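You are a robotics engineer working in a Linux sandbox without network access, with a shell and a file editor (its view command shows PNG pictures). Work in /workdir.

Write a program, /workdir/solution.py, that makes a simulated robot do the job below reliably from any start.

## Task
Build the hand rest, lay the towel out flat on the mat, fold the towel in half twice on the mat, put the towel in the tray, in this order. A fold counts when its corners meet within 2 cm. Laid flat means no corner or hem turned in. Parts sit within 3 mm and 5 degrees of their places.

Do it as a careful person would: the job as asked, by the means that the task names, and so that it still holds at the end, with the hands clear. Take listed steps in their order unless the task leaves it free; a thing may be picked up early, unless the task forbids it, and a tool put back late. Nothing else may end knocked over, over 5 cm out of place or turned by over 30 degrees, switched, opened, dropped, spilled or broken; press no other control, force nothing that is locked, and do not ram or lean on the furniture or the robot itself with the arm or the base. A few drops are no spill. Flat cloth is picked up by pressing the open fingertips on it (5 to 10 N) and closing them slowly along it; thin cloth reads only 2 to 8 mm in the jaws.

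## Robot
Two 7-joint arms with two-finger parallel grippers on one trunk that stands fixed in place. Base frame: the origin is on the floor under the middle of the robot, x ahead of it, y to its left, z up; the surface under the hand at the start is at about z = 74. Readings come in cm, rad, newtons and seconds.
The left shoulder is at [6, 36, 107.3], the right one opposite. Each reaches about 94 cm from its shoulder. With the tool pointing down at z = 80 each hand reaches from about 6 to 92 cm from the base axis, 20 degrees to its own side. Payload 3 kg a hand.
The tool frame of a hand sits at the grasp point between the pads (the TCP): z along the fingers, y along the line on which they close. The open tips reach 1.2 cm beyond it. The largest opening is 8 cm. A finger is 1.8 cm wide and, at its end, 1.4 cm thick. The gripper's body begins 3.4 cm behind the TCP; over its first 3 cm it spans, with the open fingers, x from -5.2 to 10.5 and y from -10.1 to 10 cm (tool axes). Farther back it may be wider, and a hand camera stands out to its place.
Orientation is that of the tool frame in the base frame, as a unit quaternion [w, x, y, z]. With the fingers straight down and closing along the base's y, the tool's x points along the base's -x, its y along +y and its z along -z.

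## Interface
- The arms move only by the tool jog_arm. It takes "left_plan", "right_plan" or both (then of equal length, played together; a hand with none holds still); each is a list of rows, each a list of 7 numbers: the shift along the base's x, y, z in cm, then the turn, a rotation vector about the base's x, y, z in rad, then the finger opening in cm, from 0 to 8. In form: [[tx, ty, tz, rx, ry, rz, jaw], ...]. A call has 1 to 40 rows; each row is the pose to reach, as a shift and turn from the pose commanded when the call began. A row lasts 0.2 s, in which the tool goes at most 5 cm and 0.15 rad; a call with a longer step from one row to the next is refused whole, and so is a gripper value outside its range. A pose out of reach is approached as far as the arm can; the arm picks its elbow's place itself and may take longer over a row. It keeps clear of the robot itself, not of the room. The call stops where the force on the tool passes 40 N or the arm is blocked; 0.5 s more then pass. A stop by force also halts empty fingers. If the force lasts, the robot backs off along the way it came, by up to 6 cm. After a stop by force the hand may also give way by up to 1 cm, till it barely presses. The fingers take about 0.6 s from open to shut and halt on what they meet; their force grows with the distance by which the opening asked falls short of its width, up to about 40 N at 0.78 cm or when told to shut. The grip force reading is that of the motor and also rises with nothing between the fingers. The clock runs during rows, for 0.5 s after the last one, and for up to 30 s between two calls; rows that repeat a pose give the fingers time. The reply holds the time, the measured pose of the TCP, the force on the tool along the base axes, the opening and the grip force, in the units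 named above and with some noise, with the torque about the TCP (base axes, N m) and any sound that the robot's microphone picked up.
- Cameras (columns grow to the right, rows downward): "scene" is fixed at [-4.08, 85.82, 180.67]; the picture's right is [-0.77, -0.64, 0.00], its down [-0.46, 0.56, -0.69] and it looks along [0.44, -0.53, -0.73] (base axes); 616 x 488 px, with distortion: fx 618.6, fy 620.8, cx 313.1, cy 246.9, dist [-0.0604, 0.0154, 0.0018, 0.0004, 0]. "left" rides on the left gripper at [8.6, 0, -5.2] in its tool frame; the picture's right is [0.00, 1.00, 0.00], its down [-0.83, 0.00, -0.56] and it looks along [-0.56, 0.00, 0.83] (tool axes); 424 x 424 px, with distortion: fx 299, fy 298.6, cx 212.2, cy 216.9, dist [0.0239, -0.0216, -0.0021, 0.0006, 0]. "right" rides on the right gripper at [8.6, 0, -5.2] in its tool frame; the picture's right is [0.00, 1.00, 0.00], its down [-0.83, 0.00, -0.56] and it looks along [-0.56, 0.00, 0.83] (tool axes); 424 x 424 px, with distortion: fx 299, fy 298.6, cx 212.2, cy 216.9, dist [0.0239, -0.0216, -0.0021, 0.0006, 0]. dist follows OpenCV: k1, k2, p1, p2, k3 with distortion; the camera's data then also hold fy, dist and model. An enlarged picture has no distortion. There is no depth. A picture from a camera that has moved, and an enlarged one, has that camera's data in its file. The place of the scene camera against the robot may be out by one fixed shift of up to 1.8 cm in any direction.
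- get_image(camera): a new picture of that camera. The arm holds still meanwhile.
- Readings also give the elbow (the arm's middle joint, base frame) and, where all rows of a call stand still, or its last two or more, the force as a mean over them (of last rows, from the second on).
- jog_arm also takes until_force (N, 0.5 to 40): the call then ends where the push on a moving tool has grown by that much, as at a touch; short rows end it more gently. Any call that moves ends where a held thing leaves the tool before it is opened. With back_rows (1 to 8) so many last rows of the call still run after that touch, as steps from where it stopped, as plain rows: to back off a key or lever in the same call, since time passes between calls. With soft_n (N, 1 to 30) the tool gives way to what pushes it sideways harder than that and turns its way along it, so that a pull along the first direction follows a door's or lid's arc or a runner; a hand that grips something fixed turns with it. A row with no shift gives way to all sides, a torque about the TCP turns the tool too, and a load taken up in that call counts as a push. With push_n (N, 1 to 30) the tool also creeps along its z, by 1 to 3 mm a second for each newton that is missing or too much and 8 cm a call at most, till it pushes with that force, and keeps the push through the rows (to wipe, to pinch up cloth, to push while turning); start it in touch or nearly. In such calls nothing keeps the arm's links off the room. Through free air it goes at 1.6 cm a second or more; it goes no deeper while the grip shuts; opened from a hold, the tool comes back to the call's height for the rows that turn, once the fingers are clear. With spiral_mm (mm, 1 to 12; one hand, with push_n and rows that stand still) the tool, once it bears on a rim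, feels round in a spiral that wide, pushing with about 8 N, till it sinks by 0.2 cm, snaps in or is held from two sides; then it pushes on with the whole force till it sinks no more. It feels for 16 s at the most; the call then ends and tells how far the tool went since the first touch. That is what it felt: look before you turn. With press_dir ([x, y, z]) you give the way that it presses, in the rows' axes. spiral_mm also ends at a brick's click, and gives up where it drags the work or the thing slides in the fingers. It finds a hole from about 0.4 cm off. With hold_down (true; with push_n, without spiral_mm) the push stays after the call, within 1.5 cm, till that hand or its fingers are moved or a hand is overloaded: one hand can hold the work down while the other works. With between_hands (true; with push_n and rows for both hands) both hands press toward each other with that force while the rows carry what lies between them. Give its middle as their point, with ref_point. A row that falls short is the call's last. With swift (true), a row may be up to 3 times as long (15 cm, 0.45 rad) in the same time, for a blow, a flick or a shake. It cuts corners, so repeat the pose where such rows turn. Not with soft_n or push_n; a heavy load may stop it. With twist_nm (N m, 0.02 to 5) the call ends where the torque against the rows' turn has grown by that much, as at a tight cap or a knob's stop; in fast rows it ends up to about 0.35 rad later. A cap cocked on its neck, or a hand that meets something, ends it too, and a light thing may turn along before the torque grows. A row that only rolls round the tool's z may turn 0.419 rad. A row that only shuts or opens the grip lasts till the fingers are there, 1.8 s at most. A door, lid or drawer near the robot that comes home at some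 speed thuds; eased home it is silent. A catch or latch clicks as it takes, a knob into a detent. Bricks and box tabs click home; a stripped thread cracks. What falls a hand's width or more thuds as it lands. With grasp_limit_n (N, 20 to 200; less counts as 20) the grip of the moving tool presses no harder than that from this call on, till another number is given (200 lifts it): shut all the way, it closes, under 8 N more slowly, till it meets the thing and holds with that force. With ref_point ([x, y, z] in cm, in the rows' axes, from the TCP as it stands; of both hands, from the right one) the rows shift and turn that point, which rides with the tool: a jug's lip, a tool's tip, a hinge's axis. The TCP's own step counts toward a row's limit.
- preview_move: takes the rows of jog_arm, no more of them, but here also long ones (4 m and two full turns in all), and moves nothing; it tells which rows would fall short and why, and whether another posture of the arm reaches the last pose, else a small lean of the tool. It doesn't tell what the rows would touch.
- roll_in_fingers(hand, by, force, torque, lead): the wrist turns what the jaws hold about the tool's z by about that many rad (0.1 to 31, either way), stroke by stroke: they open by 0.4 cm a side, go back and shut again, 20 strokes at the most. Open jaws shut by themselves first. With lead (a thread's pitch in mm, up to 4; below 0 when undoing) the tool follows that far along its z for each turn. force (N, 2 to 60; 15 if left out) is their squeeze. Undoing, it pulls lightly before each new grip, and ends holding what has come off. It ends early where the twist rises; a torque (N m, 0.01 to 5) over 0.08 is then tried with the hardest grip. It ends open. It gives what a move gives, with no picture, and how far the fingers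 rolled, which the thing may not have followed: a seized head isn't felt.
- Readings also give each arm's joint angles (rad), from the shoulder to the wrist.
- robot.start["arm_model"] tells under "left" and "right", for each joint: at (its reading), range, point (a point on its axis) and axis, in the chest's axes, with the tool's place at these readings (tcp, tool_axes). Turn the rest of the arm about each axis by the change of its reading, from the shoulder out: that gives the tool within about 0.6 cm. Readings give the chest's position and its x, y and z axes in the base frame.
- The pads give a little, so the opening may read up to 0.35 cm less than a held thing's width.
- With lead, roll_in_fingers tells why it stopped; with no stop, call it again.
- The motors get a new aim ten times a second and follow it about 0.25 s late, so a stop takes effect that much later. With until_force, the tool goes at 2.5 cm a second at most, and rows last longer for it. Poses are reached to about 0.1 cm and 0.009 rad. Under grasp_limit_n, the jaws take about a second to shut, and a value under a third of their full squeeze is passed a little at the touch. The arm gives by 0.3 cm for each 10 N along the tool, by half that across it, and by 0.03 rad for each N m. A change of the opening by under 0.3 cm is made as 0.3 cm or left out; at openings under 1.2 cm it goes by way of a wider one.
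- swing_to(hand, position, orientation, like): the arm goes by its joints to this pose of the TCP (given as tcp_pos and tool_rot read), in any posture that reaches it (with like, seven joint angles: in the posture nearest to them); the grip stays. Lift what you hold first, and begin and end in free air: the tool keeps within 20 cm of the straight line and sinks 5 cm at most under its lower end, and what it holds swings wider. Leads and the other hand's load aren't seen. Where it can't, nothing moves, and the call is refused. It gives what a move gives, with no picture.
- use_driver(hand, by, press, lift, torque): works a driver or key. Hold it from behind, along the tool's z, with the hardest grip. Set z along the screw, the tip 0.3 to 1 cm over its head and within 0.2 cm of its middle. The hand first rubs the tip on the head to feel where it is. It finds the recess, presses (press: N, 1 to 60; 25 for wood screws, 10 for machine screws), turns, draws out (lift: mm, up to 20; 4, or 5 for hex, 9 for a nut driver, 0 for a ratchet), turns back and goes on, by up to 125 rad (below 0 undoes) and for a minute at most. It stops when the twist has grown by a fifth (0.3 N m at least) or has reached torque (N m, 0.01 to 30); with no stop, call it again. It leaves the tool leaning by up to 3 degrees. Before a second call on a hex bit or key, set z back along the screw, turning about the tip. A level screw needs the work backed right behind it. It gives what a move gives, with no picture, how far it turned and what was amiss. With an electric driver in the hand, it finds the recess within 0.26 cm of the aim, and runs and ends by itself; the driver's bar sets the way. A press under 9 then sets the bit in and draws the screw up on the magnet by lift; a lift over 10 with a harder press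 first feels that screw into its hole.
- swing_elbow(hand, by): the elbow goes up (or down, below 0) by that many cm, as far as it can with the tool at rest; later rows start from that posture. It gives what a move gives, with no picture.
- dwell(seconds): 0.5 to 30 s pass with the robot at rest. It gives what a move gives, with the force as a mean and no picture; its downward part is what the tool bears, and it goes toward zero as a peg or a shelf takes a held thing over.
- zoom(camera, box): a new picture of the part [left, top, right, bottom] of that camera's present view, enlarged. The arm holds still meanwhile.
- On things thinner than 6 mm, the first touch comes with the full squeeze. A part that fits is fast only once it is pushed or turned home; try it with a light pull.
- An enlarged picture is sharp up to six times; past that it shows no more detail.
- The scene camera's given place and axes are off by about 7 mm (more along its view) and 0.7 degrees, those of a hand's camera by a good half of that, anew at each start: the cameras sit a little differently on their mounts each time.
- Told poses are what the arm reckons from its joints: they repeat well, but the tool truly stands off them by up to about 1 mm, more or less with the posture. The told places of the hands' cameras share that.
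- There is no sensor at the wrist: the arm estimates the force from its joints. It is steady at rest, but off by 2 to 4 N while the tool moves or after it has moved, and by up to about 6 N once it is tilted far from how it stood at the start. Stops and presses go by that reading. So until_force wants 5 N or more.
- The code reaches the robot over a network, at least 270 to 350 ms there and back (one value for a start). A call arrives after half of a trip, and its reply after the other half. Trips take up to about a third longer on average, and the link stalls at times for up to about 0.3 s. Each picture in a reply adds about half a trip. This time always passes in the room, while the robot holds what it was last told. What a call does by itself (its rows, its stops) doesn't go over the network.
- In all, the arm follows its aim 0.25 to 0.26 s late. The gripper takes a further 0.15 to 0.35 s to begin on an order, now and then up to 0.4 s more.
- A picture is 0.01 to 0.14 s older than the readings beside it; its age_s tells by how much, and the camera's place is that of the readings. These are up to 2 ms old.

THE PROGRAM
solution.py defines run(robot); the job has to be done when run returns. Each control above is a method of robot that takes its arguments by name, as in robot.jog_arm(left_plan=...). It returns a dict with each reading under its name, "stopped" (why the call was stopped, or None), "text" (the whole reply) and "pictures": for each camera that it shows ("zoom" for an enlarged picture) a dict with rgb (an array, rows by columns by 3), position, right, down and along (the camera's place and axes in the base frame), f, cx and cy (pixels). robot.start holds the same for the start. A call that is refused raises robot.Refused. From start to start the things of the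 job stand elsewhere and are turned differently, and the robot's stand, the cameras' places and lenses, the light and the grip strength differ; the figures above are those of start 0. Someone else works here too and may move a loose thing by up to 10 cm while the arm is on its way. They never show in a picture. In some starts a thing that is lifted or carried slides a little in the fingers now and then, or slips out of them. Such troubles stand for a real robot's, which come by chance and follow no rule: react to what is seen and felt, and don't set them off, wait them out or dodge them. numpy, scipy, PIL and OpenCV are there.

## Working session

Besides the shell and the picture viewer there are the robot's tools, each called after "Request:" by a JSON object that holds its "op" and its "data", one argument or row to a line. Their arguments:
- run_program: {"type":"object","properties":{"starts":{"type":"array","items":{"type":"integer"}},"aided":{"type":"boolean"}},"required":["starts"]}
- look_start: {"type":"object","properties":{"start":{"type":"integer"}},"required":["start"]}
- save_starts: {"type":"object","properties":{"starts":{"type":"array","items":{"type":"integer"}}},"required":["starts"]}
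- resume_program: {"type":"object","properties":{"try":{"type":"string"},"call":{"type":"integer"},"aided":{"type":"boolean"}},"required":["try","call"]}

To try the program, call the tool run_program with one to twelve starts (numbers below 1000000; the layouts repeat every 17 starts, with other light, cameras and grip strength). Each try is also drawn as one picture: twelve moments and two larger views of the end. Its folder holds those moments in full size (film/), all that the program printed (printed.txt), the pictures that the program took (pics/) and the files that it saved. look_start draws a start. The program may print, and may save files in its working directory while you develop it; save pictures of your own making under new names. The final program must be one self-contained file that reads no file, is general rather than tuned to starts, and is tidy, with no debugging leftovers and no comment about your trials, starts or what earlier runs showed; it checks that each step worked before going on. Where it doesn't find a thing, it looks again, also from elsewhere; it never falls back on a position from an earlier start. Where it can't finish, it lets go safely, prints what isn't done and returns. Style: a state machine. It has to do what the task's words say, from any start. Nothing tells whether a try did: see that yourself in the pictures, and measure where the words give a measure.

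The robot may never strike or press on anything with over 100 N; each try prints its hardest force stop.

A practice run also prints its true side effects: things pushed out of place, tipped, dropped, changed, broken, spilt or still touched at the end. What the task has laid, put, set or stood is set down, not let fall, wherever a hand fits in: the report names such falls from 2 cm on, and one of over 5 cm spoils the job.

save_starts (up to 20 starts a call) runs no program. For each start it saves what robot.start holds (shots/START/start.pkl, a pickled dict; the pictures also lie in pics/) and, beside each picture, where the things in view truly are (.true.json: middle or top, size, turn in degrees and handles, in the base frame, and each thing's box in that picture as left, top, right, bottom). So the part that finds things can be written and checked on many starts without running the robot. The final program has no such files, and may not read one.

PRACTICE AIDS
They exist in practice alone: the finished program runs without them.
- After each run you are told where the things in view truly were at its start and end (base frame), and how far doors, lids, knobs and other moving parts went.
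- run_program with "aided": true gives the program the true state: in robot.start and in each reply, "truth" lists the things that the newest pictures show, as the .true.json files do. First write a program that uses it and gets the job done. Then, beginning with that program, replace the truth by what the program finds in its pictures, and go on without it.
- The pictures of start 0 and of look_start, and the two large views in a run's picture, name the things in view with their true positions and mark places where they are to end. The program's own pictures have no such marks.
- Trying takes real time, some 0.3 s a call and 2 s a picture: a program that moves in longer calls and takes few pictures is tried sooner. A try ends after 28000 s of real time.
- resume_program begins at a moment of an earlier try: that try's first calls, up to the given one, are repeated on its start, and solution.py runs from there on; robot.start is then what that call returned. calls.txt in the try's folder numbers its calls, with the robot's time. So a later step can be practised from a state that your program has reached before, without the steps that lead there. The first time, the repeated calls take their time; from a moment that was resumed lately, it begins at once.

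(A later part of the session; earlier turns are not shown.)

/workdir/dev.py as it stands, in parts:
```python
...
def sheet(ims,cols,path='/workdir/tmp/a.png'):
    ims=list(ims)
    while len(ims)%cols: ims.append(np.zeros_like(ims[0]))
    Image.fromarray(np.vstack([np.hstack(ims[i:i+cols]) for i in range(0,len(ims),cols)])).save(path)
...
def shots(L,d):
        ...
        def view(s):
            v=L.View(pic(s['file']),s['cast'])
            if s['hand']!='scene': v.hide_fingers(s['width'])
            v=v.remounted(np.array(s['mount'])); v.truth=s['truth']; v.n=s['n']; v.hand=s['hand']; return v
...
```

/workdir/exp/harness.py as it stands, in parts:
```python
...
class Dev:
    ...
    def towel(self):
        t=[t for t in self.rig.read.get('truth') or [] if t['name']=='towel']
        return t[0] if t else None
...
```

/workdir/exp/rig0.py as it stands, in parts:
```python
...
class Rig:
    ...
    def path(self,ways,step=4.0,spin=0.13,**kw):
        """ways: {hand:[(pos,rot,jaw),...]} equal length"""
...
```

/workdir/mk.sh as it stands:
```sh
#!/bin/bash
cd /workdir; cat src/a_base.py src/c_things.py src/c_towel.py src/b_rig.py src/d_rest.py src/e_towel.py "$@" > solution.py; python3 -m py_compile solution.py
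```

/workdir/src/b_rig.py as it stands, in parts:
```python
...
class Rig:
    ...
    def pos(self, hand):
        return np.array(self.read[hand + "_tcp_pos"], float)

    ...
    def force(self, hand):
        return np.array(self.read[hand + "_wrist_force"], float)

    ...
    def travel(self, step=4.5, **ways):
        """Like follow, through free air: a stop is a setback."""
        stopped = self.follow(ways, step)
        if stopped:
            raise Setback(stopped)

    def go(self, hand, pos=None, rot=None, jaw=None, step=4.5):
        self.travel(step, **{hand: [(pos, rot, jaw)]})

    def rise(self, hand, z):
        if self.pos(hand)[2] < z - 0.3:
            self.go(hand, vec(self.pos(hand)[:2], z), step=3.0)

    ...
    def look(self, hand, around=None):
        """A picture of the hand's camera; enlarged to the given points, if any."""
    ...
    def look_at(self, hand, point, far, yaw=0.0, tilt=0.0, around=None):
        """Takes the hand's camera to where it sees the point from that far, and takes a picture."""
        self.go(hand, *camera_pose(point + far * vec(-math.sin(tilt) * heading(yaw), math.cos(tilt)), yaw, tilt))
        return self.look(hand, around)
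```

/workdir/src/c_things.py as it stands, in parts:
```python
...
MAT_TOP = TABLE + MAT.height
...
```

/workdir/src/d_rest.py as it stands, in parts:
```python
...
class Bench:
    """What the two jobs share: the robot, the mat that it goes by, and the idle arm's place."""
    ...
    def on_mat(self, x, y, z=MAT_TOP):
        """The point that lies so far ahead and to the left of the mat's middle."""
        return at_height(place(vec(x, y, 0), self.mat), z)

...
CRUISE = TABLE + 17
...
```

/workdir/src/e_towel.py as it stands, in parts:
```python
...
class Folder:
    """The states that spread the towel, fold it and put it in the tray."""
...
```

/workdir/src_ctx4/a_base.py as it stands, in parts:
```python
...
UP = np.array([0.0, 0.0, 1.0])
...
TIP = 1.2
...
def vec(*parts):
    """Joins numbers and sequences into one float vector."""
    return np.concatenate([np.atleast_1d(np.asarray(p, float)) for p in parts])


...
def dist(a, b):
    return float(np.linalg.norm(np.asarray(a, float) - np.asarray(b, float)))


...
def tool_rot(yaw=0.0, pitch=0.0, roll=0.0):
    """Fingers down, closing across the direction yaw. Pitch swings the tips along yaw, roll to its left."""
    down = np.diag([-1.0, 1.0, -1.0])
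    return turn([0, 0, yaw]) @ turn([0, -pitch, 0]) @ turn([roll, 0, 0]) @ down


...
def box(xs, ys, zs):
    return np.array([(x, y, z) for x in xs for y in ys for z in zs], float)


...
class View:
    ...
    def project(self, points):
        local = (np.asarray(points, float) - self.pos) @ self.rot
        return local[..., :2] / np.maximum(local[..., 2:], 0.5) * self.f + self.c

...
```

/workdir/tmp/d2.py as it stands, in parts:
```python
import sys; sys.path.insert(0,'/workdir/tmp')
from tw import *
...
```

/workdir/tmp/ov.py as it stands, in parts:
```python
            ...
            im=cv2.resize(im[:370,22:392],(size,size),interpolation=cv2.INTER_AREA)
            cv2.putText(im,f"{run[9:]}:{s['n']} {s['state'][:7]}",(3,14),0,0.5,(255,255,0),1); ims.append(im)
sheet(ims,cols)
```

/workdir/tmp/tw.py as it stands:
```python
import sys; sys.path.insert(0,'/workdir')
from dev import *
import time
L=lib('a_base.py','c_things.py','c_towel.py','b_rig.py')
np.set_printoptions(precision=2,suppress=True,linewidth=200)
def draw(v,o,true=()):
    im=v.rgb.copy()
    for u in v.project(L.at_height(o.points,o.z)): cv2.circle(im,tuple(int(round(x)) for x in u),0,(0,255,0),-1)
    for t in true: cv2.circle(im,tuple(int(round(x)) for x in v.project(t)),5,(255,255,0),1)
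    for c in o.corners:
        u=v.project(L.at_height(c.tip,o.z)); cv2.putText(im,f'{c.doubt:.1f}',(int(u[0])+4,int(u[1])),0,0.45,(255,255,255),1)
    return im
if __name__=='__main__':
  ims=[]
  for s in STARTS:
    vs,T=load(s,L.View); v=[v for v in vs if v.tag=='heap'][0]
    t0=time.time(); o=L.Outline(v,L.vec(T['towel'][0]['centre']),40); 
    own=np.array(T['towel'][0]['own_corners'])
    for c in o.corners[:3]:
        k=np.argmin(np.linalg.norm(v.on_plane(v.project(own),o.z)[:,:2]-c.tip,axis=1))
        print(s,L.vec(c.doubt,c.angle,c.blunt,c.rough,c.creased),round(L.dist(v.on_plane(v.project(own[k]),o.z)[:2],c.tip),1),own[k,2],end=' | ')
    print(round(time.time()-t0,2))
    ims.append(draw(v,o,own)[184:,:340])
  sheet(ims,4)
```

Request:
{"op": "run_program", "data": {
  "starts": [0,1,2,3,4,5,6,11,12,14,15,16],
  "aided": true
}}

```text
start 0: the program ran to its end; ended at 817 s after 346 calls; force stops 0; side effects: none; picture: runs/031_start0/film.png
truly, at the start (base frame, cm): hand rest foot middle [67.7, 39.2, 75.4], turned 112.0 degrees; hand rest leg middle [37.1, 35.9, 77.1], turned -129.0 degrees; hand rest leg middle [49.1, 50.5, 77.1], turned -24.0 degrees; hand rest cradle middle [46.1, 36.1, 75.3], turned 99.0 degrees; hand rest cushion middle [55.4, 37.7, 75.5], turned -90.0 degrees; towel middle [73.8, -25.1, 76.2], its own corners [[65.0, -31.0, 74.7], [72.4, -21.8, 74.3], [71.6, -10.2, 75.7], [85.7, -30.1, 74.8]], 34% lying open; mat top [53.5, 7.4, 74.2], turned 90.0 degrees; tray top [45.8, -25.0, 74.4], turned -93.0 degrees; tray middle [45.8, -25.0, 75.1], turned -93.0 degrees
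truly, at the end (base frame, cm): hand rest foot middle [62.4, 45.4, 75.4], turned 18.0 degrees; hand rest cradle middle [62.4, 45.5, 81.7], turned 19.0 degrees; hand rest cushion middle [62.4, 45.5, 83.7], turned -161.0 degrees; towel middle [45.4, -26.8, 75.7], its own corners [[39.2, -34.4, 74.7], [38.0, -32.5, 76.4], [39.2, -34.2, 76.1], [39.0, -34.4, 75.5]], 26% lying open; mat top [53.5, 7.4, 74.2], turned 90.0 degrees; tray top [45.8, -25.0, 74.4], turned -93.0 degrees
truly, parts that move: light switch rocker turns from -7 (shut) to 7 (open) degrees: 7 at the start, 7 to 7 on the way, 7 at the end
1.6 6.0 1.8
SETBACK 140 the cradle has been moved
end None 211 464 318 
check_once [ 0.1 -0.1  1.5] [-0.3 -0.2  0.8]
p0 [-0.1 -0.1  1. ] [-0.2  0.4  1.5] [2.  0.4 2. ]
p1 [-0.1 -0.1  0.8] [-0.2  0.4  1.3] [ 0.6 -0.4  2. ]
check_twice [-0.1 -0.1  0.8] [ 0.4 -0.2  1.3] [-0.4  0.6  2. ] max 1.1
check_stowed [-0.2  0.   0.8] [0.  0.2 1.4] [-1.2  1.9  1.7] max 2.2
end None 345 814 756 be lo li tr re li tr re lt tp lo lo fo co ft sm ct st cs

start 1: the program ran to its end; ended at 935 s after 393 calls; force stops 0; side effects: none; picture: runs/031_start1/film.png
truly, at the start (base frame, cm): hand rest foot middle [64.4, 28.5, 75.4], turned -90.0 degrees; hand rest leg middle [37.5, 34.6, 77.1], turned 75.0 degrees; hand rest leg middle [37.3, 18.7, 77.1], turned -68.0 degrees; hand rest cradle middle [47.0, 28.7, 75.3], turned -93.0 degrees; hand rest cushion middle [55.8, 29.7, 75.5], turned -85.0 degrees; towel middle [77.6, -28.7, 76.1], its own corners [[70.6, -37.5, 76.2], [75.8, -26.9, 74.2], [70.7, -23.8, 74.8], [82.7, -33.2, 77.6]], 27% lying open; mat top [53.5, -2.6, 74.2], turned 90.0 degrees; tray top [46.6, -34.2, 74.4], turned -91.0 degrees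; tray middle [46.6, -34.2, 75.1], turned -91.0 degrees; hand rest leaflet middle [85.3, 11.0, 87.3], turned -76.0 degrees
truly, at the end (base frame, cm): hand rest foot middle [62.2, 35.2, 75.4], turned -162.0 degrees; hand rest leg middle [68.7, 37.3, 78.5], turned 5.0 degrees; hand rest leg middle [55.8, 33.0, 78.5], turned -137.0 degrees; hand rest cradle middle [62.2, 35.2, 81.7], turned -161.0 degrees; hand rest cushion middle [62.1, 35.2, 83.7], turned -161.0 degrees; towel middle [46.4, -34.7, 75.7], its own corners [[40.2, -42.6, 75.8], [39.0, -41.6, 75.4], [39.7, -41.6, 74.7], [38.8, -40.2, 77.6]], 26% lying open; mat top [53.5, -2.6, 74.2], turned 90.0 degrees; tray top [46.6, -34.2, 74.4], turned -91.0 degrees; tray middle [46.6, -34.2, 75.1], turned -91.0 degrees
truly, parts that move: light switch rocker turns from -7 (shut) to 7 (open) degrees: 7 at the start, 7 to 7 on the way, 7 at the end
4.2 4.5 1.6
end None 189 397 264 
check_once [-0.4  0.3  0.9] [0.  0.  0.6]
p0 [ 0.2 -0.4  0.9] [0.4 0.7 1.4] [ 4.3 -0.1  2.9]
p1 [ 0.2 -0.4  0.9] [0.4 0.7 1.4] [ 2.9 -0.5  2.9]
check_twice [-0.2 -0.3  1. ] [ 0.9 -1.   1.5] [-0.6  1.2  2.9] max 2.7
SETBACK 372 the pinch did not take the edge
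check_twice [-0.2 -0.3  0.9] [ 1.4 -0.7  1.3] [-1.1  1.7  3.7] max 3.5
check_stowed [-0.7  0.   0.7] [ 0.5 -1.   1.1] [-0.9  1.4  2.9] max 2.8
end None 392 932 940 be lo li tr re lt tp lo lo li tr re lt tp lo lo tp lo lo fo co ft sm ct st re ct st cs

start 2: the program ran to its end; ended at 948 s after 396 calls; force stops 0; side effects: none; picture: runs/031_start2/film.png
truly, at the start (base frame, cm): hand rest foot middle [59.9, 25.1, 75.4], turned -85.0 degrees; hand rest leg middle [29.7, 30.1, 77.1], turned -113.0 degrees; hand rest leg middle [32.2, 13.2, 77.1], turned -89.0 degrees; hand rest cradle middle [39.5, 26.4, 75.3], turned 110.0 degrees; hand rest cushion middle [51.1, 25.9, 75.5], turned -90.0 degrees; towel middle [69.6, -41.5, 76.1], its own corners [[63.6, -51.1, 77.2], [67.3, -39.6, 74.3], [63.7, -37.3, 74.5], [76.0, -46.3, 77.4]], 27% lying open; mat top [48.5, -7.6, 74.2], turned 90.0 degrees; tray top [41.7, -38.3, 74.4], turned -96.0 degrees; tray middle [41.7, -38.3, 75.1], turned -96.0 degrees; hand rest leaflet middle [79.3, 1.2, 87.3], turned -86.0 degrees
truly, at the end (base frame, cm): hand rest foot middle [57.9, 30.5, 75.4], turned -161.0 degrees; hand rest leg middle [51.5, 28.3, 78.5], turned -161.0 degrees; hand rest cradle middle [58.0, 30.5, 81.7], turned 19.0 degrees; hand rest cushion middle [58.0, 30.6, 83.7], turned -161.0 degrees; towel middle [41.4, -38.7, 75.6], its own corners [[33.1, -43.3, 76.8], [34.1, -45.4, 74.9], [33.7, -45.0, 75.3], [34.2, -45.7, 75.5]], 27% lying open; mat top [48.5, -7.6, 74.2], turned 90.0 degrees; tray top [41.7, -38.3, 74.4], turned -96.0 degrees; tray middle [41.7, -38.3, 75.1], turned -96.0 degrees
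1.6 6.0 1.8
SETBACK 54 the cradle has been moved
end None 211 453 295 
SETBACK 257 the fingers found nothing to press on
check_once [-0.5  0.5  0.8] [ 0.4 -0.1  1.6]
p0 [ 0.6 -0.6  0.3] [0.2 0.6 0.7] [ 3.1 -0.7  1.6]
p1 [ 0.6 -0.6  0.3] [0.2 0.5 0.7] [ 2.8 -0.7  1.6]
check_twice [-0.6  0.5  0.2] [ 0.6 -0.7  0.4] [-0.8  1.4  1.9] max 2.5
check_stowed [-0.4  0.4  0.4] [ 0.1 -0.3  0.6] [-1.   2.1  1.9] max 2.6
end None 395 945 871 be lo li tr re lt tp re lo li tr re lt tp tr re lt tp lo lo fo co ft sm ct st cs

start 3: the program crashed; ended at 752 s after 329 calls; force stops 0; side effects: none; picture: runs/031_start3/film.png
truly, at the start (base frame, cm): hand rest foot middle [66.9, 39.7, 75.4], turned 82.0 degrees; hand rest leg middle [38.3, 39.9, 77.1], turned -93.0 degrees; hand rest leg middle [36.8, 35.5, 77.1], turned -175.0 degrees; hand rest cradle middle [45.3, 37.9, 75.3], turned -96.0 degrees; hand rest cushion middle [56.2, 36.3, 75.5], turned -92.0 degrees; towel middle [66.9, -26.7, 76.4], its own corners [[60.0, -35.3, 74.3], [61.4, -26.7, 75.2], [66.8, -13.1, 74.9], [80.4, -32.9, 74.3]], 36% lying open; mat top [53.5, 7.4, 74.2], turned 90.0 degrees; tray top [50.4, -22.8, 74.4], turned -89.0 degrees; tray middle [50.4, -22.8, 75.1], turned -89.0 degrees
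truly, at the end (base frame, cm): hand rest foot middle [62.7, 45.4, 75.4], turned 18.0 degrees; hand rest leg middle [56.2, 43.2, 78.5], turned 123.0 degrees; hand rest cradle middle [62.7, 45.4, 81.7], turned -161.0 degrees; hand rest cushion middle [62.8, 45.4, 83.7], turned -161.0 degrees; towel middle [46.2, -2.7, 75.6], its own corners [[39.3, -9.7, 75.0], [39.4, -9.0, 74.5], [41.4, -11.6, 75.5], [39.6, -9.8, 75.6]], 26% lying open; mat top [53.5, 7.4, 74.2], turned 90.0 degrees; tray top [51.4, -22.3, 74.4], turned -89.0 degrees; tray middle [51.4, -22.3, 75.1], turned -89.0 degrees
truly, parts that move: light switch rocker turns from -7 (shut) to 7 (open) degrees: 7 at the start, 7 to 7 on the way, 7 at the end
4.2 4.5 1.6
SETBACK 31 the cushion has been moved
end None 213 473 325 
SETBACK 237 stopped in row 18 (right hand): the held thing lef
check_once [ 0.  -0.2  1.5] [-1.1 -0.5  1. ]
p0 [-0.2 -0.1  0.9] [0.5 0.2 1.3] [1.3 1.  1.8]
p1 [-0.7 -0.1  0.5] [-0.8  0.1  1.1] [-2.7  1.8  1. ]
check_twice [-0.1 -0.7  0.5] [ 2.  -2.6  1. ] [ 0.2 -0.8  1.1] max 3.3
Traceback (most recent call last):
  File "solution.py", line 1675, in run
    drive(D,f,f.begin,8,45)
    ~~~~~^^^^^^^^^^^^^^^^^^
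  File "solution.py", line 1665, in drive
    try: state=state()
               ~~~~~^^
  File "solution.py", line 1567, in stow
    _, inward, yaw = self.aim(hand, edge, across(unit(far - near)), PACKET)
    ^^^^^^^^^^^^^^
TypeError: cannot unpack non-iterable NoneType object

start 4: the program ran to its end; ended at 999 s after 410 calls; force stops 1, the hardest at 40 N; side effects: none; picture: runs/031_start4/film.png
truly, at the start (base frame, cm): hand rest foot middle [71.9, 32.4, 75.5], turned 71.0 degrees; hand rest leg middle [38.8, 27.4, 77.1], turned -44.0 degrees; hand rest leg middle [36.8, 38.9, 77.1], turned 43.0 degrees; hand rest cradle middle [46.2, 37.3, 75.3], turned -87.0 degrees; hand rest cushion middle [57.7, 40.3, 75.5], turned -70.0 degrees; towel middle [68.0, -17.7, 76.0], its own corners [[58.9, -26.4, 75.1], [66.2, -15.4, 74.3], [60.0, -7.9, 74.7], [83.4, -20.2, 74.3]], 35% lying open; mat top [53.5, 7.4, 74.2], turned 90.0 degrees; tray top [45.4, -25.1, 74.4], turned -88.0 degrees; tray middle [45.4, -25.1, 75.1], turned -88.0 degrees
truly, at the end (base frame, cm): hand rest foot middle [62.9, 45.0, 75.4], turned 14.0 degrees; hand rest leg middle [69.5, 46.6, 78.5], turned -102.0 degrees; hand rest leg middle [56.3, 43.3, 78.5], turned -37.0 degrees; hand rest cradle middle [62.9, 44.9, 81.7], turned -166.0 degrees; hand rest cushion middle [63.0, 44.9, 83.7], turned -166.0 degrees; towel middle [45.3, -25.8, 75.7], its own corners [[37.7, -31.2, 76.3], [39.2, -33.9, 75.2], [38.5, -32.9, 75.3], [38.4, -32.9, 74.7]], 27% lying open; mat top [53.5, 7.4, 74.2], turned 90.0 degrees; tray top [45.4, -25.1, 74.4], turned -88.0 degrees
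truly, parts that move: light switch rocker turns from -7 (shut) to 7 (open) degrees: 7 at the start, 7 to 7 on the way, 7 at the end
4.2 6.0 1.6
SETBACK 116 the leg does not go into its place
end None 226 500 346 
check_once [0.2 0.5 0.9] [1.1 0.  1.2]
p0 [0.4 0.2 0.6] [-0.4  0.9  0.7] [ 2.8 -0.5  1.7]
p1 [0.4 0.2 0.6] [-0.4  0.9  0.7] [ 2.7 -0.5  1.7]
check_twice [ 1.1 -1.2  0.4] [0.2 0.4 0.6] [-0.6  1.6  1.7] max 3.3
SETBACK 389 the pinch did not take the edge
check_twice [ 0.6 -0.9  0.5] [0.2 0.5 0.6] [-0.7  2.1  1.6] max 3.3
check_stowed [ 0.8 -1.   0.5] [0.1 0.  0.6] [-0.7  1.7  1.6] max 3.1
end None 409 995 902 be lo li tr re li tr re lt tp lo lo tp lo lo fo co ft sm ct st re ct st cs

start 5: the program ran to its end; ended at 770 s after 332 calls; force stops 0; side effects: none; picture: runs/031_start5/film.png
truly, at the start (base frame, cm): hand rest foot middle [64.3, 38.1, 75.4], turned 89.0 degrees; hand rest leg middle [40.8, 46.3, 77.1], turned -41.0 degrees; hand rest leg middle [34.9, 48.2, 77.1], turned 3.0 degrees; hand rest cradle middle [44.0, 31.7, 75.4], turned 111.0 degrees; hand rest cushion middle [55.1, 40.6, 75.5], turned -87.0 degrees; towel middle [74.0, -23.3, 75.8], its own corners [[65.6, -32.3, 77.4], [71.8, -21.5, 74.2], [67.5, -9.2, 74.6], [88.3, -25.0, 74.6]], 40% lying open; mat top [53.5, 7.4, 74.2], turned 90.0 degrees; tray top [49.7, -24.4, 74.4], turned -94.0 degrees; tray middle [49.7, -24.4, 75.1], turned -94.0 degrees; hand rest leaflet middle [85.7, 17.6, 87.3], turned -87.0 degrees
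truly, at the end (base frame, cm): hand rest foot middle [62.5, 45.4, 75.4], turned 19.0 degrees; hand rest leg middle [56.0, 43.2, 78.5], turned -109.0 degrees; hand rest leg middle [68.9, 47.7, 78.5], turned -63.0 degrees; hand rest cradle middle [62.5, 45.4, 81.7], turned 19.0 degrees; hand rest cushion middle [62.6, 45.4, 83.7], turned -161.0 degrees; towel middle [49.3, -24.8, 75.7], its own corners [[42.2, -32.0, 75.2], [42.7, -31.8, 74.7], [41.8, -30.3, 76.6], [42.2, -31.9, 76.0]], 26% lying open; mat top [53.5, 7.4, 74.2], turned 90.0 degrees; tray top [49.7, -24.4, 74.4], turned -94.0 degrees
truly, parts that move: light switch rocker turns from -7 (shut) to 7 (open) degrees: 7 at the start, 7 to 7 on the way, 7 at the end
4.2 6.0 1.6
end None 191 405 277 
check_once [-0.8  0.4  0.6] [-0.4 -0.1  0.6]
p0 [ 0.4 -0.8  0.5] [ 0.7 -0.4  1.4] [ 2.7 -0.2  2.1]
p1 [ 0.4 -0.8  0.5] [ 0.2 -0.3  1.4] [ 1.1 -0.4  2. ]
check_twice [-0.8  0.1  0.5] [-0.4  0.   1.3] [-0.6  0.9  1.9] max 1.1
check_stowed [-0.5 -0.2  0.5] [-0.5 -0.1  1.3] [-0.9  1.5  1.9] max 1.7
end None 331 766 679 be lo li tr re li tr re lt tp lo lo fo co ft sm ct st cs

start 6: the program ran to its end; ended at 843 s after 365 calls; force stops 0; side effects: none; picture: runs/031_start6/film.png
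truly, at the start (base frame, cm): hand rest foot middle [61.9, 20.2, 75.4], turned -89.0 degrees; hand rest leg middle [37.6, 24.8, 77.1], turned 108.0 degrees; hand rest leg middle [40.6, 30.2, 77.1], turned 66.0 degrees; hand rest cradle middle [38.3, 9.4, 75.4], turned -86.0 degrees; hand rest cushion middle [52.6, 17.2, 75.5], turned 82.0 degrees; towel middle [72.7, -38.1, 76.0], its own corners [[64.7, -46.0, 75.2], [69.9, -35.7, 74.3], [66.3, -35.2, 74.6], [85.2, -36.6, 74.3]], 29% lying open; mat top [48.5, -12.6, 74.2], turned 90.0 degrees; tray top [47.4, -43.9, 74.4], turned -94.0 degrees; tray middle [47.4, -43.9, 75.1], turned -94.0 degrees; hand rest leaflet middle [82.2, 5.9, 87.3], turned -75.0 degrees
truly, at the end (base frame, cm): hand rest foot middle [57.3, 25.5, 75.4], turned -161.0 degrees; hand rest leg middle [63.8, 27.7, 78.5], turned 36.0 degrees; hand rest leg middle [50.9, 23.3, 78.5], turned -19.0 degrees; hand rest cradle middle [57.4, 25.6, 81.7], turned -161.0 degrees; hand rest cushion middle [57.4, 25.6, 83.7], turned 19.0 degrees; towel middle [47.1, -44.1, 75.6], its own corners [[39.8, -51.5, 75.3], [40.5, -51.3, 74.7], [39.7, -49.5, 76.4], [39.9, -50.4, 75.8]], 25% lying open; mat top [48.5, -12.6, 74.2], turned 90.0 degrees; tray top [47.4, -43.9, 74.4], turned -94.0 degrees; tray middle [47.4, -43.9, 75.1], turned -94.0 degrees
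truly, parts that move: light switch rocker turns from -7 (shut) to 7 (open) degrees: 7 at the start, 7 to 7 on the way, 7 at the end
1.6 4.5 1.8
SETBACK 54 the cushion has been moved
end None 215 455 298 
check_once [-0.4  0.2  1.4] [-0.4 -0.2  1.4]
p0 [ 0.2 -0.6  0.8] [1.6 0.1 1.1] [3.6 1.2 2. ]
p1 [ 0.2 -0.7  0.6] [1.  0.  1.1] [1.5 0.6 1.8]
check_twice [-0.7  0.2  0.6] [-0.1  0.3  1.1] [-0.1  1.2  1.7] max 1.2
check_stowed [-0.7 -0.2  0.6] [-0.6  0.9  1.1] [-0.8  1.8  1.7] max 2.0
end None 364 839 756 be lo li tr re li tr re lt tp lo lo fo co ft sm ct st cs

start 11: the program ran to its end; ended at 944 s after 408 calls; force stops 0; side effects: none; picture: runs/031_start11/film.png
truly, at the start (base frame, cm): hand rest foot middle [67.3, 19.7, 75.5], turned -72.0 degrees; hand rest leg middle [64.0, 37.8, 77.1], turned 37.0 degrees; hand rest leg middle [38.4, 20.8, 77.1], turned 20.0 degrees; hand rest cradle middle [46.2, 27.9, 75.3], turned -89.0 degrees; hand rest cushion middle [53.2, 28.0, 75.5], turned -88.0 degrees; towel middle [70.5, -35.3, 76.2], its own corners [[66.9, -44.3, 74.3], [71.1, -31.7, 74.3], [63.2, -32.6, 75.6], [84.1, -31.7, 74.3]], 30% lying open; mat top [53.5, -2.6, 74.2], turned 90.0 degrees; tray top [46.5, -34.5, 74.4], turned -94.0 degrees; tray middle [46.5, -34.5, 75.1], turned -94.0 degrees
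truly, at the end (base frame, cm): hand rest foot middle [62.4, 35.3, 75.4], turned -162.0 degrees; hand rest cradle middle [62.4, 35.3, 81.7], turned -162.0 degrees; hand rest cushion middle [62.4, 35.3, 83.7], turned -162.0 degrees; towel middle [46.5, -35.3, 75.7], its own corners [[38.9, -41.7, 75.1], [39.1, -42.3, 75.5], [38.6, -39.7, 76.9], [38.7, -40.7, 74.7]], 27% lying open; mat top [53.5, -2.6, 74.2], turned 90.0 degrees; tray top [46.5, -34.5, 74.4], turned -94.0 degrees; tray middle [46.5, -34.5, 75.1], turned -94.0 degrees
truly, parts that move: light switch rocker turns from -7 (shut) to 7 (open) degrees: 7 at the start, 7 to 7 on the way, 7 at the end; door lever turns from 0 (shut) to 40 (open) degrees: -0 at the start, -0 to -0 on the way, -0 at the end
4.2 4.5 1.8
SETBACK 143 the cradle has been moved
end None 212 421 277 
check_once [0.1 0.5 1.5] [-0.1 -0.2  1.3]
p0 [0.5 0.  0.9] [0.9 0.4 1.4] [2.5 0.8 2.6]
p1 [0.5 0.  0.9] [0.7 0.4 1.4] [2.1 0.5 2.5]
check_twice [ 0.2 -0.3  0.6] [ 0.6 -1.   1.1] [0.6 0.5 2.6] max 1.5
check_stowed [ 0.2 -1.   0.4] [ 0.4 -1.6  0.8] [-0.1  1.   2.2] max 2.6
end None 407 941 926 be lo li tr re lt tp lo lo li tr re li tr re lt tp lo lo fo co ft sm ct st cs

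start 12: the program ran to its end; ended at 958 s after 414 calls; force stops 0; side effects: none; picture: runs/031_start12/film.png
truly, at the start (base frame, cm): hand rest foot middle [65.4, 28.1, 75.4], turned -69.0 degrees; hand rest leg middle [36.9, 27.8, 77.1], turned -88.0 degrees; hand rest leg middle [39.8, 37.0, 77.1], turned -105.0 degrees; hand rest cradle middle [45.8, 29.1, 75.3], turned -89.0 degrees; hand rest cushion middle [53.2, 26.1, 75.5], turned 88.0 degrees; towel middle [77.5, -33.3, 76.3], its own corners [[72.1, -42.0, 74.3], [80.5, -30.4, 74.3], [68.8, -24.7, 74.3], [90.0, -36.4, 74.3]], 31% lying open; mat top [53.5, -2.6, 74.2], turned 90.0 degrees; tray top [45.2, -33.8, 74.4], turned -92.0 degrees; tray middle [45.2, -33.8, 75.1], turned -92.0 degrees
truly, at the end (base frame, cm): hand rest foot middle [62.4, 35.3, 75.4], turned -162.0 degrees; hand rest leg middle [68.9, 37.5, 78.5], turned -179.0 degrees; hand rest leg middle [56.0, 33.2, 78.5], turned 165.0 degrees; hand rest cradle middle [62.5, 35.3, 81.7], turned -161.0 degrees; hand rest cushion middle [62.5, 35.4, 83.7], turned 19.0 degrees; towel middle [44.8, -34.0, 75.6], its own corners [[38.9, -40.8, 74.7], [38.0, -41.6, 75.0], [37.9, -41.0, 75.5], [37.4, -40.0, 76.7]], 26% lying open; mat top [53.5, -2.6, 74.2], turned 90.0 degrees; tray top [45.2, -33.8, 74.4], turned -92.0 degrees; tray middle [45.2, -33.8, 75.1], turned -92.0 degrees
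1.6 4.5 1.8
SETBACK 53 the cradle has been moved
end None 208 448 297 
SETBACK 254 stopped in row 4 (left hand): the held thing left 
SETBACK 298 stopped in row 19 (right hand): the held thing lef
check_once [-0.5  0.1  0.6] [0.3 0.1 1.7]
p0 [ 0.1 -0.5  0.5] [ 0.5 -0.1  1.1] [2.2 0.  2.2]
p1 [ 0.1 -0.5  0.5] [ 0.4 -0.2  1.1] [ 1.9 -0.2  2.2]
check_twice [-0.4 -0.7  0.6] [-0.2 -0.4  1.1] [-0.3  0.9  2.3] max 1.6
check_stowed [-0.9 -0.8  0.3] [-1.  -0.2  0.8] [-1.5  0.8  2. ] max 1.7
end None 413 955 888 be lo li tr re lt re lo li tr re lt tp lo re lo li tr re lt tp lo lo fo co ft sm ct st cs

start 14: the program ran to its end; ended at 1107 s after 470 calls; force stops 0; side effects: none; picture: runs/031_start14/film.png
truly, at the start (base frame, cm): hand rest foot middle [65.0, 38.8, 75.4], turned -96.0 degrees; hand rest leg middle [36.7, 30.8, 77.1], turned -120.0 degrees; hand rest leg middle [38.2, 41.3, 77.1], turned 100.0 degrees; hand rest cradle middle [45.7, 38.9, 75.3], turned -91.0 degrees; hand rest cushion middle [54.7, 38.4, 75.5], turned -83.0 degrees; towel middle [73.6, -16.5, 76.3], its own corners [[68.1, -25.5, 74.3], [74.7, -14.6, 74.3], [67.5, -2.7, 76.5], [87.3, -14.3, 74.3]], 35% lying open; mat top [53.5, 7.4, 74.2], turned 90.0 degrees; tray top [50.5, -24.0, 74.4], turned -90.0 degrees; tray middle [50.5, -24.0, 75.1], turned -90.0 degrees
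truly, at the end (base frame, cm): hand rest foot middle [62.2, 45.5, 75.4], turned -161.0 degrees; hand rest leg middle [55.7, 43.3, 78.5], turned 176.0 degrees; hand rest leg middle [68.6, 47.7, 78.5], turned 16.0 degrees; hand rest cradle middle [62.1, 45.4, 81.7], turned -161.0 degrees; hand rest cushion middle [62.0, 45.5, 83.7], turned -161.0 degrees; towel middle [50.5, -25.3, 75.6], its own corners [[42.9, -30.8, 74.7], [43.4, -32.7, 74.7], [43.4, -32.6, 75.5], [43.3, -31.0, 77.0]], 27% lying open; mat top [53.5, 7.4, 74.2], turned 90.0 degrees; tray top [50.5, -24.0, 74.4], turned -90.0 degrees
truly, parts that move: light switch rocker turns from -7 (shut) to 7 (open) degrees: 7 at the start, 7 to 7 on the way, 7 at the end; door lever turns from 0 (shut) to 40 (open) degrees: -0 at the start, -0 to -0 on the way, -0 at the end
4.2 4.5 1.6
SETBACK 85 stopped in row 9 (left hand): the held thing left 
end None 218 450 296 
SETBACK 270 stopped in row 5 (left hand): the held thing left 
check_once [-0.5  0.3  1.1] [-0.2 -0.1  0.6]
SETBACK 349 the pinch did not take the edge
check_once [-0.5  0.3  1.1] [-0.8 -0.1  0.6]
check_once [0.1 0.1 0.6] [-0.5 -0.2  1.1]
p0 [-0.   0.1  0.6] [0.3 0.7 1.3] [2.  0.5 2.3]
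p1 [-0.   0.1  0.6] [0.2 0.6 1.2] [1.8 0.4 2.3]
check_twice [ 0.2 -0.9  0.4] [ 0.6 -1.   1.2] [0.4 0.6 2.3] max 1.6
check_stowed [ 0.5 -1.9  0. ] [ 0.5 -1.8  0.8] [ 0.4 -0.2  2.3] max 2.0
end None 469 1104 1026 be lo li tr re lt tp lo re lo li tr re lt tp lo lo fo co ft re co lo tp lo lo tp lo lo fo co ft sm ct st cs

start 15: the program ran to its end; ended at 718 s after 311 calls; force stops 0; side effects: none; picture: runs/031_start15/film.png
truly, at the start (base frame, cm): hand rest foot middle [67.9, 23.3, 75.4], turned 106.0 degrees; hand rest leg middle [38.9, 15.8, 77.1], turned -156.0 degrees; hand rest leg middle [36.8, 31.6, 77.1], turned 30.0 degrees; hand rest cradle middle [46.2, 23.4, 75.3], turned -90.0 degrees; hand rest cushion middle [55.6, 25.2, 75.5], turned -96.0 degrees; towel middle [76.0, -32.6, 76.0], its own corners [[67.4, -39.6, 74.7], [75.1, -30.2, 74.2], [70.7, -27.9, 76.7], [87.9, -38.5, 74.6]], 32% lying open; mat top [53.5, -7.6, 74.2], turned 90.0 degrees; tray top [48.1, -38.3, 74.4], turned -95.0 degrees; tray middle [48.1, -38.3, 75.1], turned -95.0 degrees
truly, at the end (base frame, cm): hand rest foot middle [62.4, 30.6, 75.4], turned 18.0 degrees; hand rest leg middle [55.9, 28.4, 78.5], turned 120.0 degrees; hand rest leg middle [68.8, 32.7, 78.5], turned -55.0 degrees; hand rest cradle middle [62.4, 30.6, 81.7], turned -161.0 degrees; hand rest cushion middle [62.4, 30.5, 83.7], turned -160.0 degrees; towel middle [47.7, -39.4, 75.8], its own corners [[42.1, -47.0, 77.1], [40.2, -44.3, 77.6], [42.0, -46.9, 74.7], [40.6, -46.3, 75.9]], 26% lying open; mat top [53.5, -7.6, 74.2], turned 90.0 degrees; tray top [48.1, -38.3, 74.4], turned -95.0 degrees; tray middle [48.1, -38.3, 75.1], turned -95.0 degrees
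truly, parts that move: light switch rocker turns from -7 (shut) to 7 (open) degrees: 7 at the start, 7 to 7 on the way, 7 at the end
4.2 6.0 1.6
end None 187 393 277 
check_once [-0.4  0.8  1.2] [ 0.6 -0.5  0.6]
p0 [ 0.8 -0.4  1. ] [0.6 1.1 1.5] [ 3.5 -0.3  2.3]
p1 [ 0.8 -0.4  1. ] [0.6 1.1 1.5] [ 3.1 -0.5  2.3]
check_twice [-0.3  0.3  1. ] [ 1.4 -0.4  1.6] [-0.3  1.2  2.3] max 2.3
check_stowed [-1.4  0.6  1.2] [ 0.1 -0.1  2.4] [-1.8  2.6  2.9] max 3.3
end None 310 715 650 be lo li tr re lt tp lo lo fo co ft sm ct st cs

start 16: the program ran to its end; ended at 1154 s after 484 calls; force stops 0; side effects: none; picture: runs/031_start16/film.png
truly, at the start (base frame, cm): hand rest foot middle [64.5, 29.4, 75.4], turned -96.0 degrees; hand rest leg middle [38.1, 37.1, 77.1], turned 139.0 degrees; hand rest leg middle [37.5, 21.2, 77.1], turned -6.0 degrees; hand rest cradle middle [46.2, 27.9, 75.3], turned -89.0 degrees; hand rest cushion middle [53.8, 30.1, 75.5], turned -89.0 degrees; towel middle [72.3, -34.1, 75.9], its own corners [[63.5, -42.5, 75.8], [69.9, -32.1, 74.3], [64.6, -22.2, 75.2], [88.2, -36.8, 74.5]], 40% lying open; mat top [53.5, -2.6, 74.2], turned 90.0 degrees; tray top [46.3, -34.0, 74.4], turned -91.0 degrees; tray middle [46.3, -34.0, 75.1], turned -91.0 degrees; hand rest leaflet middle [85.2, 18.4, 87.3], turned -95.0 degrees
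truly, at the end (base frame, cm): hand rest foot middle [62.2, 35.5, 75.4], turned -162.0 degrees; hand rest leg middle [68.7, 37.6, 78.5], turned 76.0 degrees; hand rest leg middle [55.8, 33.3, 78.5], turned -70.0 degrees; hand rest cradle middle [62.2, 35.5, 81.7], turned -161.0 degrees; hand rest cushion middle [62.1, 35.5, 83.7], turned -161.0 degrees; towel middle [53.2, -3.0, 74.6], its own corners [[67.2, 11.2, 76.0], [67.0, -17.7, 74.8], [37.6, -17.0, 74.5], [40.4, 12.2, 74.5]], 95% lying open; mat top [53.5, -2.6, 74.2], turned 90.0 degrees; tray top [46.3, -34.0, 74.4], turned -91.0 degrees; tray middle [46.3, -34.0, 75.1], turned -91.0 degrees
1.6 4.5 1.8
end None 194 404 276 
end UNFINISHED 479 1135 1209 be lo li tr re lt tp lo lo li tr re lt tp lo lo li tr re lt tp lo lo li tr re lt tp lo lo li tr re lt tp lo lo li tr re lt tp lo lo tp
```

```bash
cd /workdir && cat > tmp/pk.py <<'E'
import sys; sys.path.insert(0,'/workdir'); sys.path.insert(0,'/workdir/tmp')
from tw import *
cols=int(sys.argv[1]); size=int(sys.argv[2]); ims=[]
for run in sys.argv[3:]:
    S=[s for s in shots(L,run) if s['state']=='smooth']
    for s in (S[0],S[1],S[-1]):
        v=s.view(); t=[t for t in s['truth'] or [] if t['name']=='towel'][0]; im=v.rgb.copy()
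        k=size/im.shape[0]; im=cv2.resize(im,(size,size),interpolation=cv2.INTER_AREA)
        for p in v.project(np.array(t['own_corners'])): cv2.circle(im,tuple(int(x) for x in p*k),2,(0,255,0),-1)
        cv2.putText(im,f"{run[9:]}:{s['n']}",(3,14),0,0.5,(255,255,0),1); ims.append(im)
sheet(ims,cols)
E
python3 tmp/pk.py 6 250 031_start{0,1,2,3,4,11,12,15}; grep -h packet runs/031_start{0,1,2,3,4,11,12,15}/log.txt | cut -c1-72
```

```text
  320 packet 0 [-0.1 -0.1  1. ] [-0.2  0.4  1.5] [2.  0.4 2. ] ref [45.3
  326 packet 1 [-0.1 -0.1  0.8] [-0.2  0.4  1.3] [ 0.6 -0.4  2. ] ref [4
  348 packet 0 [ 0.2 -0.4  0.9] [0.4 0.7 1.4] [ 4.3 -0.1  2.9] ref [44.2
  354 packet 1 [ 0.2 -0.4  0.9] [0.4 0.7 1.4] [ 2.9 -0.5  2.9] ref [44.2
  360 packet 2 [-0.3 -0.2  1. ] [-1.   0.9  1.5] [ 1.2 -0.6  2.9] ref [4
  359 packet 0 [ 0.6 -0.6  0.3] [0.2 0.6 0.7] [ 3.1 -0.7  1.6] ref [40.5
  365 packet 1 [ 0.6 -0.6  0.3] [0.2 0.5 0.7] [ 2.8 -0.7  1.6] ref [40.5
  371 packet 2 [ 0.6 -0.6  0.2] [-0.2  0.5  0.5] [ 2.  -0.8  1.8] ref [4
  377 packet 3 [ 0.5 -0.6  0.2] [-0.7  0.6  0.4] [ 1.4 -0.8  1.9] ref [4
  317 packet 0 [-0.2 -0.1  0.9] [0.5 0.2 1.3] [1.3 1.  1.8] ref [46.66, 
  323 packet 1 [-0.7 -0.1  0.5] [-0.8  0.1  1.1] [-2.7  1.8  1. ] ref [4
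  365 packet 0 [0.4 0.2 0.6] [-0.4  0.9  0.7] [ 2.8 -0.5  1.7] ref [44.1
  371 packet 1 [0.4 0.2 0.6] [-0.4  0.9  0.7] [ 2.7 -0.5  1.7] ref [44.1
  377 packet 2 [0.4 0.2 0.6] [-1.2  1.1  0.4] [ 1.6 -0.7  1.7] ref [44.1
  377 packet 0 [0.5 0.  0.9] [0.9 0.4 1.4] [2.5 0.8 2.6] ref [46.03, -17
  383 packet 1 [0.5 0.  0.9] [0.7 0.4 1.4] [2.1 0.5 2.5] ref [46.03, -17
  389 packet 2 [-0.3  0.2  0.6] [-1.   0.6  1.1] [0.5 0.6 2.6] ref [46.0
  383 packet 0 [ 0.1 -0.5  0.5] [ 0.5 -0.1  1.1] [2.2 0.  2.2] ref [44.5
  389 packet 1 [ 0.1 -0.5  0.5] [ 0.4 -0.2  1.1] [ 1.9 -0.2  2.2] ref [4
  395 packet 2 [-0.7 -0.4  0.6] [-0.4 -0.2  1.1] [ 0.9 -0.3  2.3] ref [4
  280 packet 0 [ 0.8 -0.4  1. ] [0.6 1.1 1.5] [ 3.5 -0.3  2.3] ref [44.9
  286 packet 1 [ 0.8 -0.4  1. ] [0.6 1.1 1.5] [ 3.1 -0.5  2.3] ref [44.9
  292 packet 2 [ 0.3 -0.3  1. ] [-0.4  1.4  1.6] [ 1.2 -0.3  2.3] ref [4
```

View /workdir/tmp/a.png

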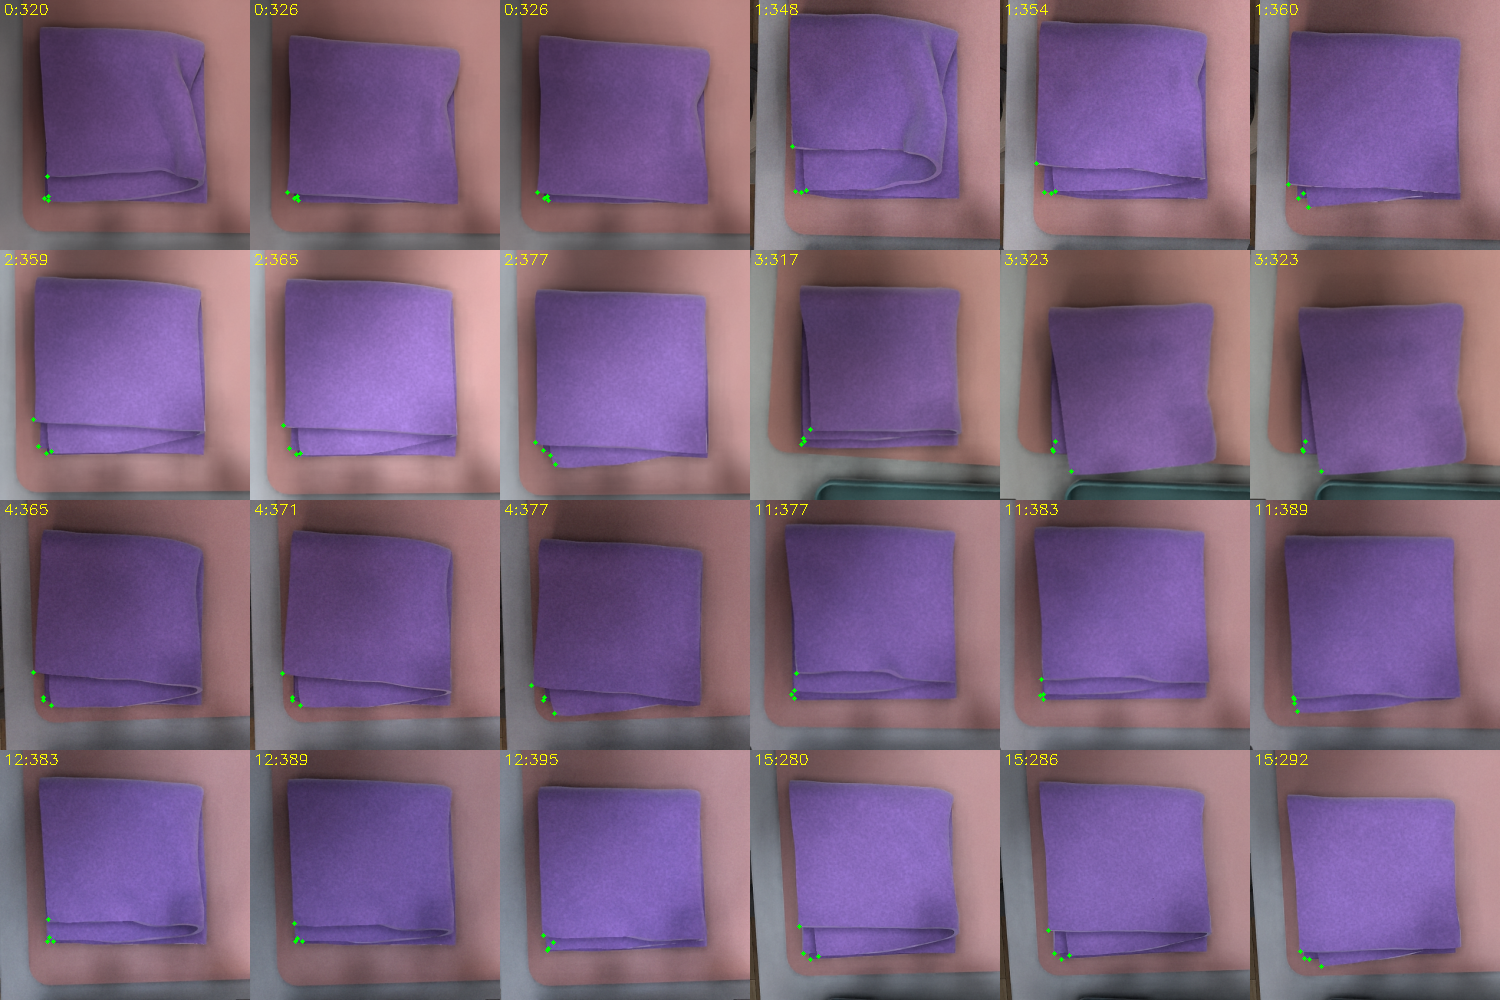

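```bash
cd /workdir && grep -h "packet 0\|found tray" runs/031_start{15,4,2}/log.txt | cut -c1-150; cat > exp/g0.py <<'E'
def setup(robot,mat,tray):
    bench=Bench(robot); bench.mat=vec(mat,74,0); rig=bench.rig; D=Dev(rig); f=Folder(bench); f.tray=vec(tray[:2],74,tray[2]); f.towel=bench.on_mat(-8,-8); f.note=D.tnote
    whole=dict(rgb=np.zeros((424,424,3)),f=299.,cx=212.,cy=216.); robot.start['pictures']=dict(left=whole,right=whole)
    return bench,rig,D,f
def own(D): return np.array(D.towel()['own_corners'])
class Rep:
    def __init__(s,D,ids=None):
        s.D=D; D.rig.look('left'); s.ids=np.argsort(own(D)[:,2]) if ids is None else ids
    def c(s): return own(s.D)[s.ids]
    def __call__(s,tag,hand='left',look=True):
        rig=s.D.rig
        if look:
            m=vec(s.D.towel()['centre']); rig.rise(hand,CRUISE); rig.go(hand,jaw=8.0); rig.look_at(hand,m+vec(0,-3,0),28,-math.pi/2,0.0,m+box((-11,11),(-11,11),(0,)))
        else: rig.look(hand)
        C=s.c(); print(tag,C[0].round(1),*[(p-C[0]).round(1) for p in C[1:]],'max %.1f'%max(dist(a[:2],b[:2]) for a in C for b in C))
def drag(rig,a,d,h,jaw=0.0,yaw=-math.pi/2,hand='left'):
    p=vec(a[:2],MAT_TOP+TIP+h); q=p+vec(d,0)
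    rig.travel(3.0,**{hand:[(p+6*UP,tool_rot(yaw),jaw),(p+2*UP,)]}); F0=rig.force(hand)
    rig.travel(0.7,**{hand:[(p,)]}); F=rig.force(hand); z=rig.pos(hand)[2]-MAT_TOP-TIP
    rig.travel(0.5,**{hand:[(q,)]}); print('   F',(F-F0).round(1),(rig.force(hand)-F0).round(1),round(z,2)); rig.go(hand,q+3*UP,step=1.0)
E
cat > exp/g1.py <<'E'
def run(robot):
    bench,rig,D,f=setup(robot,(53.5,-7.6),(48.1,-38.3,-0.087)); R=Rep(D); R('start',look=False)
    for h in (1.9,1.7,1.5):
        c=R.c()[3]; drag(rig,c[:2]+(2.5,5.0),(0,-1.2),h); R(f'h{h}')
E
./mk.sh exp/harness.py exp/g0.py exp/g1.py; grep -n "zoom" runs/031_start15/calls.txt | tail -4
```

```text
  200 found tray [ 48.18 -38.26  74.    -0.08]  err [0.08 0.04 0.  ] -89.5 tilt 0
  280 packet 0 [ 0.8 -0.4  1. ] [0.6 1.1 1.5] [ 3.5 -0.3  2.3] ref [44.97, -22.99] [-0.0018, -1.0]
  296 found tray [ 48.16 -38.26  74.    -0.08]  err [0.06 0.04 0.  ] -89.5 tilt 0
  305 found tray [ 48.16 -38.23  74.    -0.08   0.  ] 0.3 err [0.06 0.07 0.  ] -89.5 tilt 0
  241 found tray [ 45.51 -25.13  74.     0.04]  err [ 0.11 -0.03  0.  ] -90.0 tilt 0
  365 packet 0 [0.4 0.2 0.6] [-0.4  0.9  0.7] [ 2.8 -0.5  1.7] ref [44.14, -8.36] [-0.0384, -0.9993]
  381 found tray [ 45.47 -25.16  74.     0.04]  err [ 0.07 -0.06  0.  ] -90.0 tilt 0
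  393 found tray [ 45.47 -25.13  74.     0.04]  err [ 0.07 -0.03  0.  ] -90.0 tilt 0
  403 found tray [ 45.47 -25.1   74.     0.04   0.  ] 0.18 err [0.07 0.   0.  ] -89.7 tilt 0
  224 found tray [ 41.67 -38.2   74.    -0.11]  err [-0.03  0.1   0.  ] 89.8 tilt 0
  359 packet 0 [ 0.6 -0.6  0.3] [0.2 0.6 0.7] [ 3.1 -0.7  1.6] ref [40.56, -21.5] [-0.0157, -0.9999]
  381 found tray [ 41.68 -38.2   74.    -0.11]  err [-0.02  0.1   0.  ] 89.8 tilt 0
  390 found tray [ 41.64 -38.24  74.    -0.11   0.  ] 0.1 err [-0.06  0.06  0.  ] 89.5 tilt 0
162:162 337.9 s zoom
280:280 642.0 s zoom
286:286 653.0 s zoom
292:292 663.5 s zoom
```

Request:
{"op": "resume_program", "data": {
  "try": "031_start15",
  "call": 280,
  "aided": true
}}

```text
start 15: the program ran to its end; ended at 683 s after 26 calls; force stops 0; side effects: none; picture: runs/032_start15/film.png
truly, at the start (base frame, cm): hand rest foot middle [67.9, 23.3, 75.4], turned 106.0 degrees; hand rest leg middle [38.9, 15.8, 77.1], turned -156.0 degrees; hand rest leg middle [36.8, 31.6, 77.1], turned 30.0 degrees; hand rest cradle middle [46.2, 23.4, 75.3], turned -90.0 degrees; hand rest cushion middle [55.6, 25.2, 75.5], turned -96.0 degrees; towel middle [76.0, -32.6, 76.0], its own corners [[67.4, -39.6, 74.7], [75.1, -30.2, 74.2], [70.7, -27.9, 76.7], [87.9, -38.5, 74.6]], 32% lying open; mat top [53.5, -7.6, 74.2], turned 90.0 degrees; tray top [48.1, -38.3, 74.4], turned -95.0 degrees; tray middle [48.1, -38.3, 75.1], turned -95.0 degrees
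truly, at the end (base frame, cm): hand rest foot middle [62.4, 30.6, 75.4], turned 18.0 degrees; hand rest leg middle [55.9, 28.4, 78.5], turned 120.0 degrees; hand rest leg middle [68.8, 32.7, 78.5], turned -55.0 degrees; hand rest cradle middle [62.4, 30.6, 81.7], turned -161.0 degrees; hand rest cushion middle [62.4, 30.5, 83.7], turned -160.0 degrees; towel middle [44.6, -15.8, 75.4], its own corners [[39.5, -24.2, 76.1], [37.8, -22.5, 76.7], [37.8, -23.3, 74.5], [37.6, -23.3, 75.4]], 27% lying open; mat top [53.5, -7.6, 74.2], turned 90.0 degrees; tray top [48.1, -38.3, 74.4], turned -95.0 degrees; tray middle [48.1, -38.3, 75.1], turned -95.0 degrees
truly, parts that move: light switch rocker turns from -7 (shut) to 7 (open) degrees: 7 at the start, 7 to 7 on the way, 7 at the end
start [ 37.8 -23.3  74.5] [-0.4  0.8  1. ] [1.1 0.6 1.5] [-0.3  3.5  2.3] max 3.5
   F [ 0.3 -1.3 -0.6] [ 0.3 -0.2  0.6] 1.96
h1.9 [ 37.8 -23.3  74.5] [-0.4  0.7  1. ] [1.2 0.5 1.6] [0.  2.4 2.2] max 2.4
   F [0.  0.6 1.6] [0.3 2.7 2.1] 1.77
h1.7 [ 37.8 -23.3  74.5] [-0.3  0.3  0.9] [ 1.5 -0.1  1.7] [0.  1.6 2.2] max 2.3
   F [0.1 1.3 1.6] [0.3 2.8 1.1] 1.56
h1.5 [ 37.8 -23.3  74.5] [-0.2  0.   0.9] [ 1.7 -0.9  1.6] [0.  0.8 2.2] max 2.4
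```

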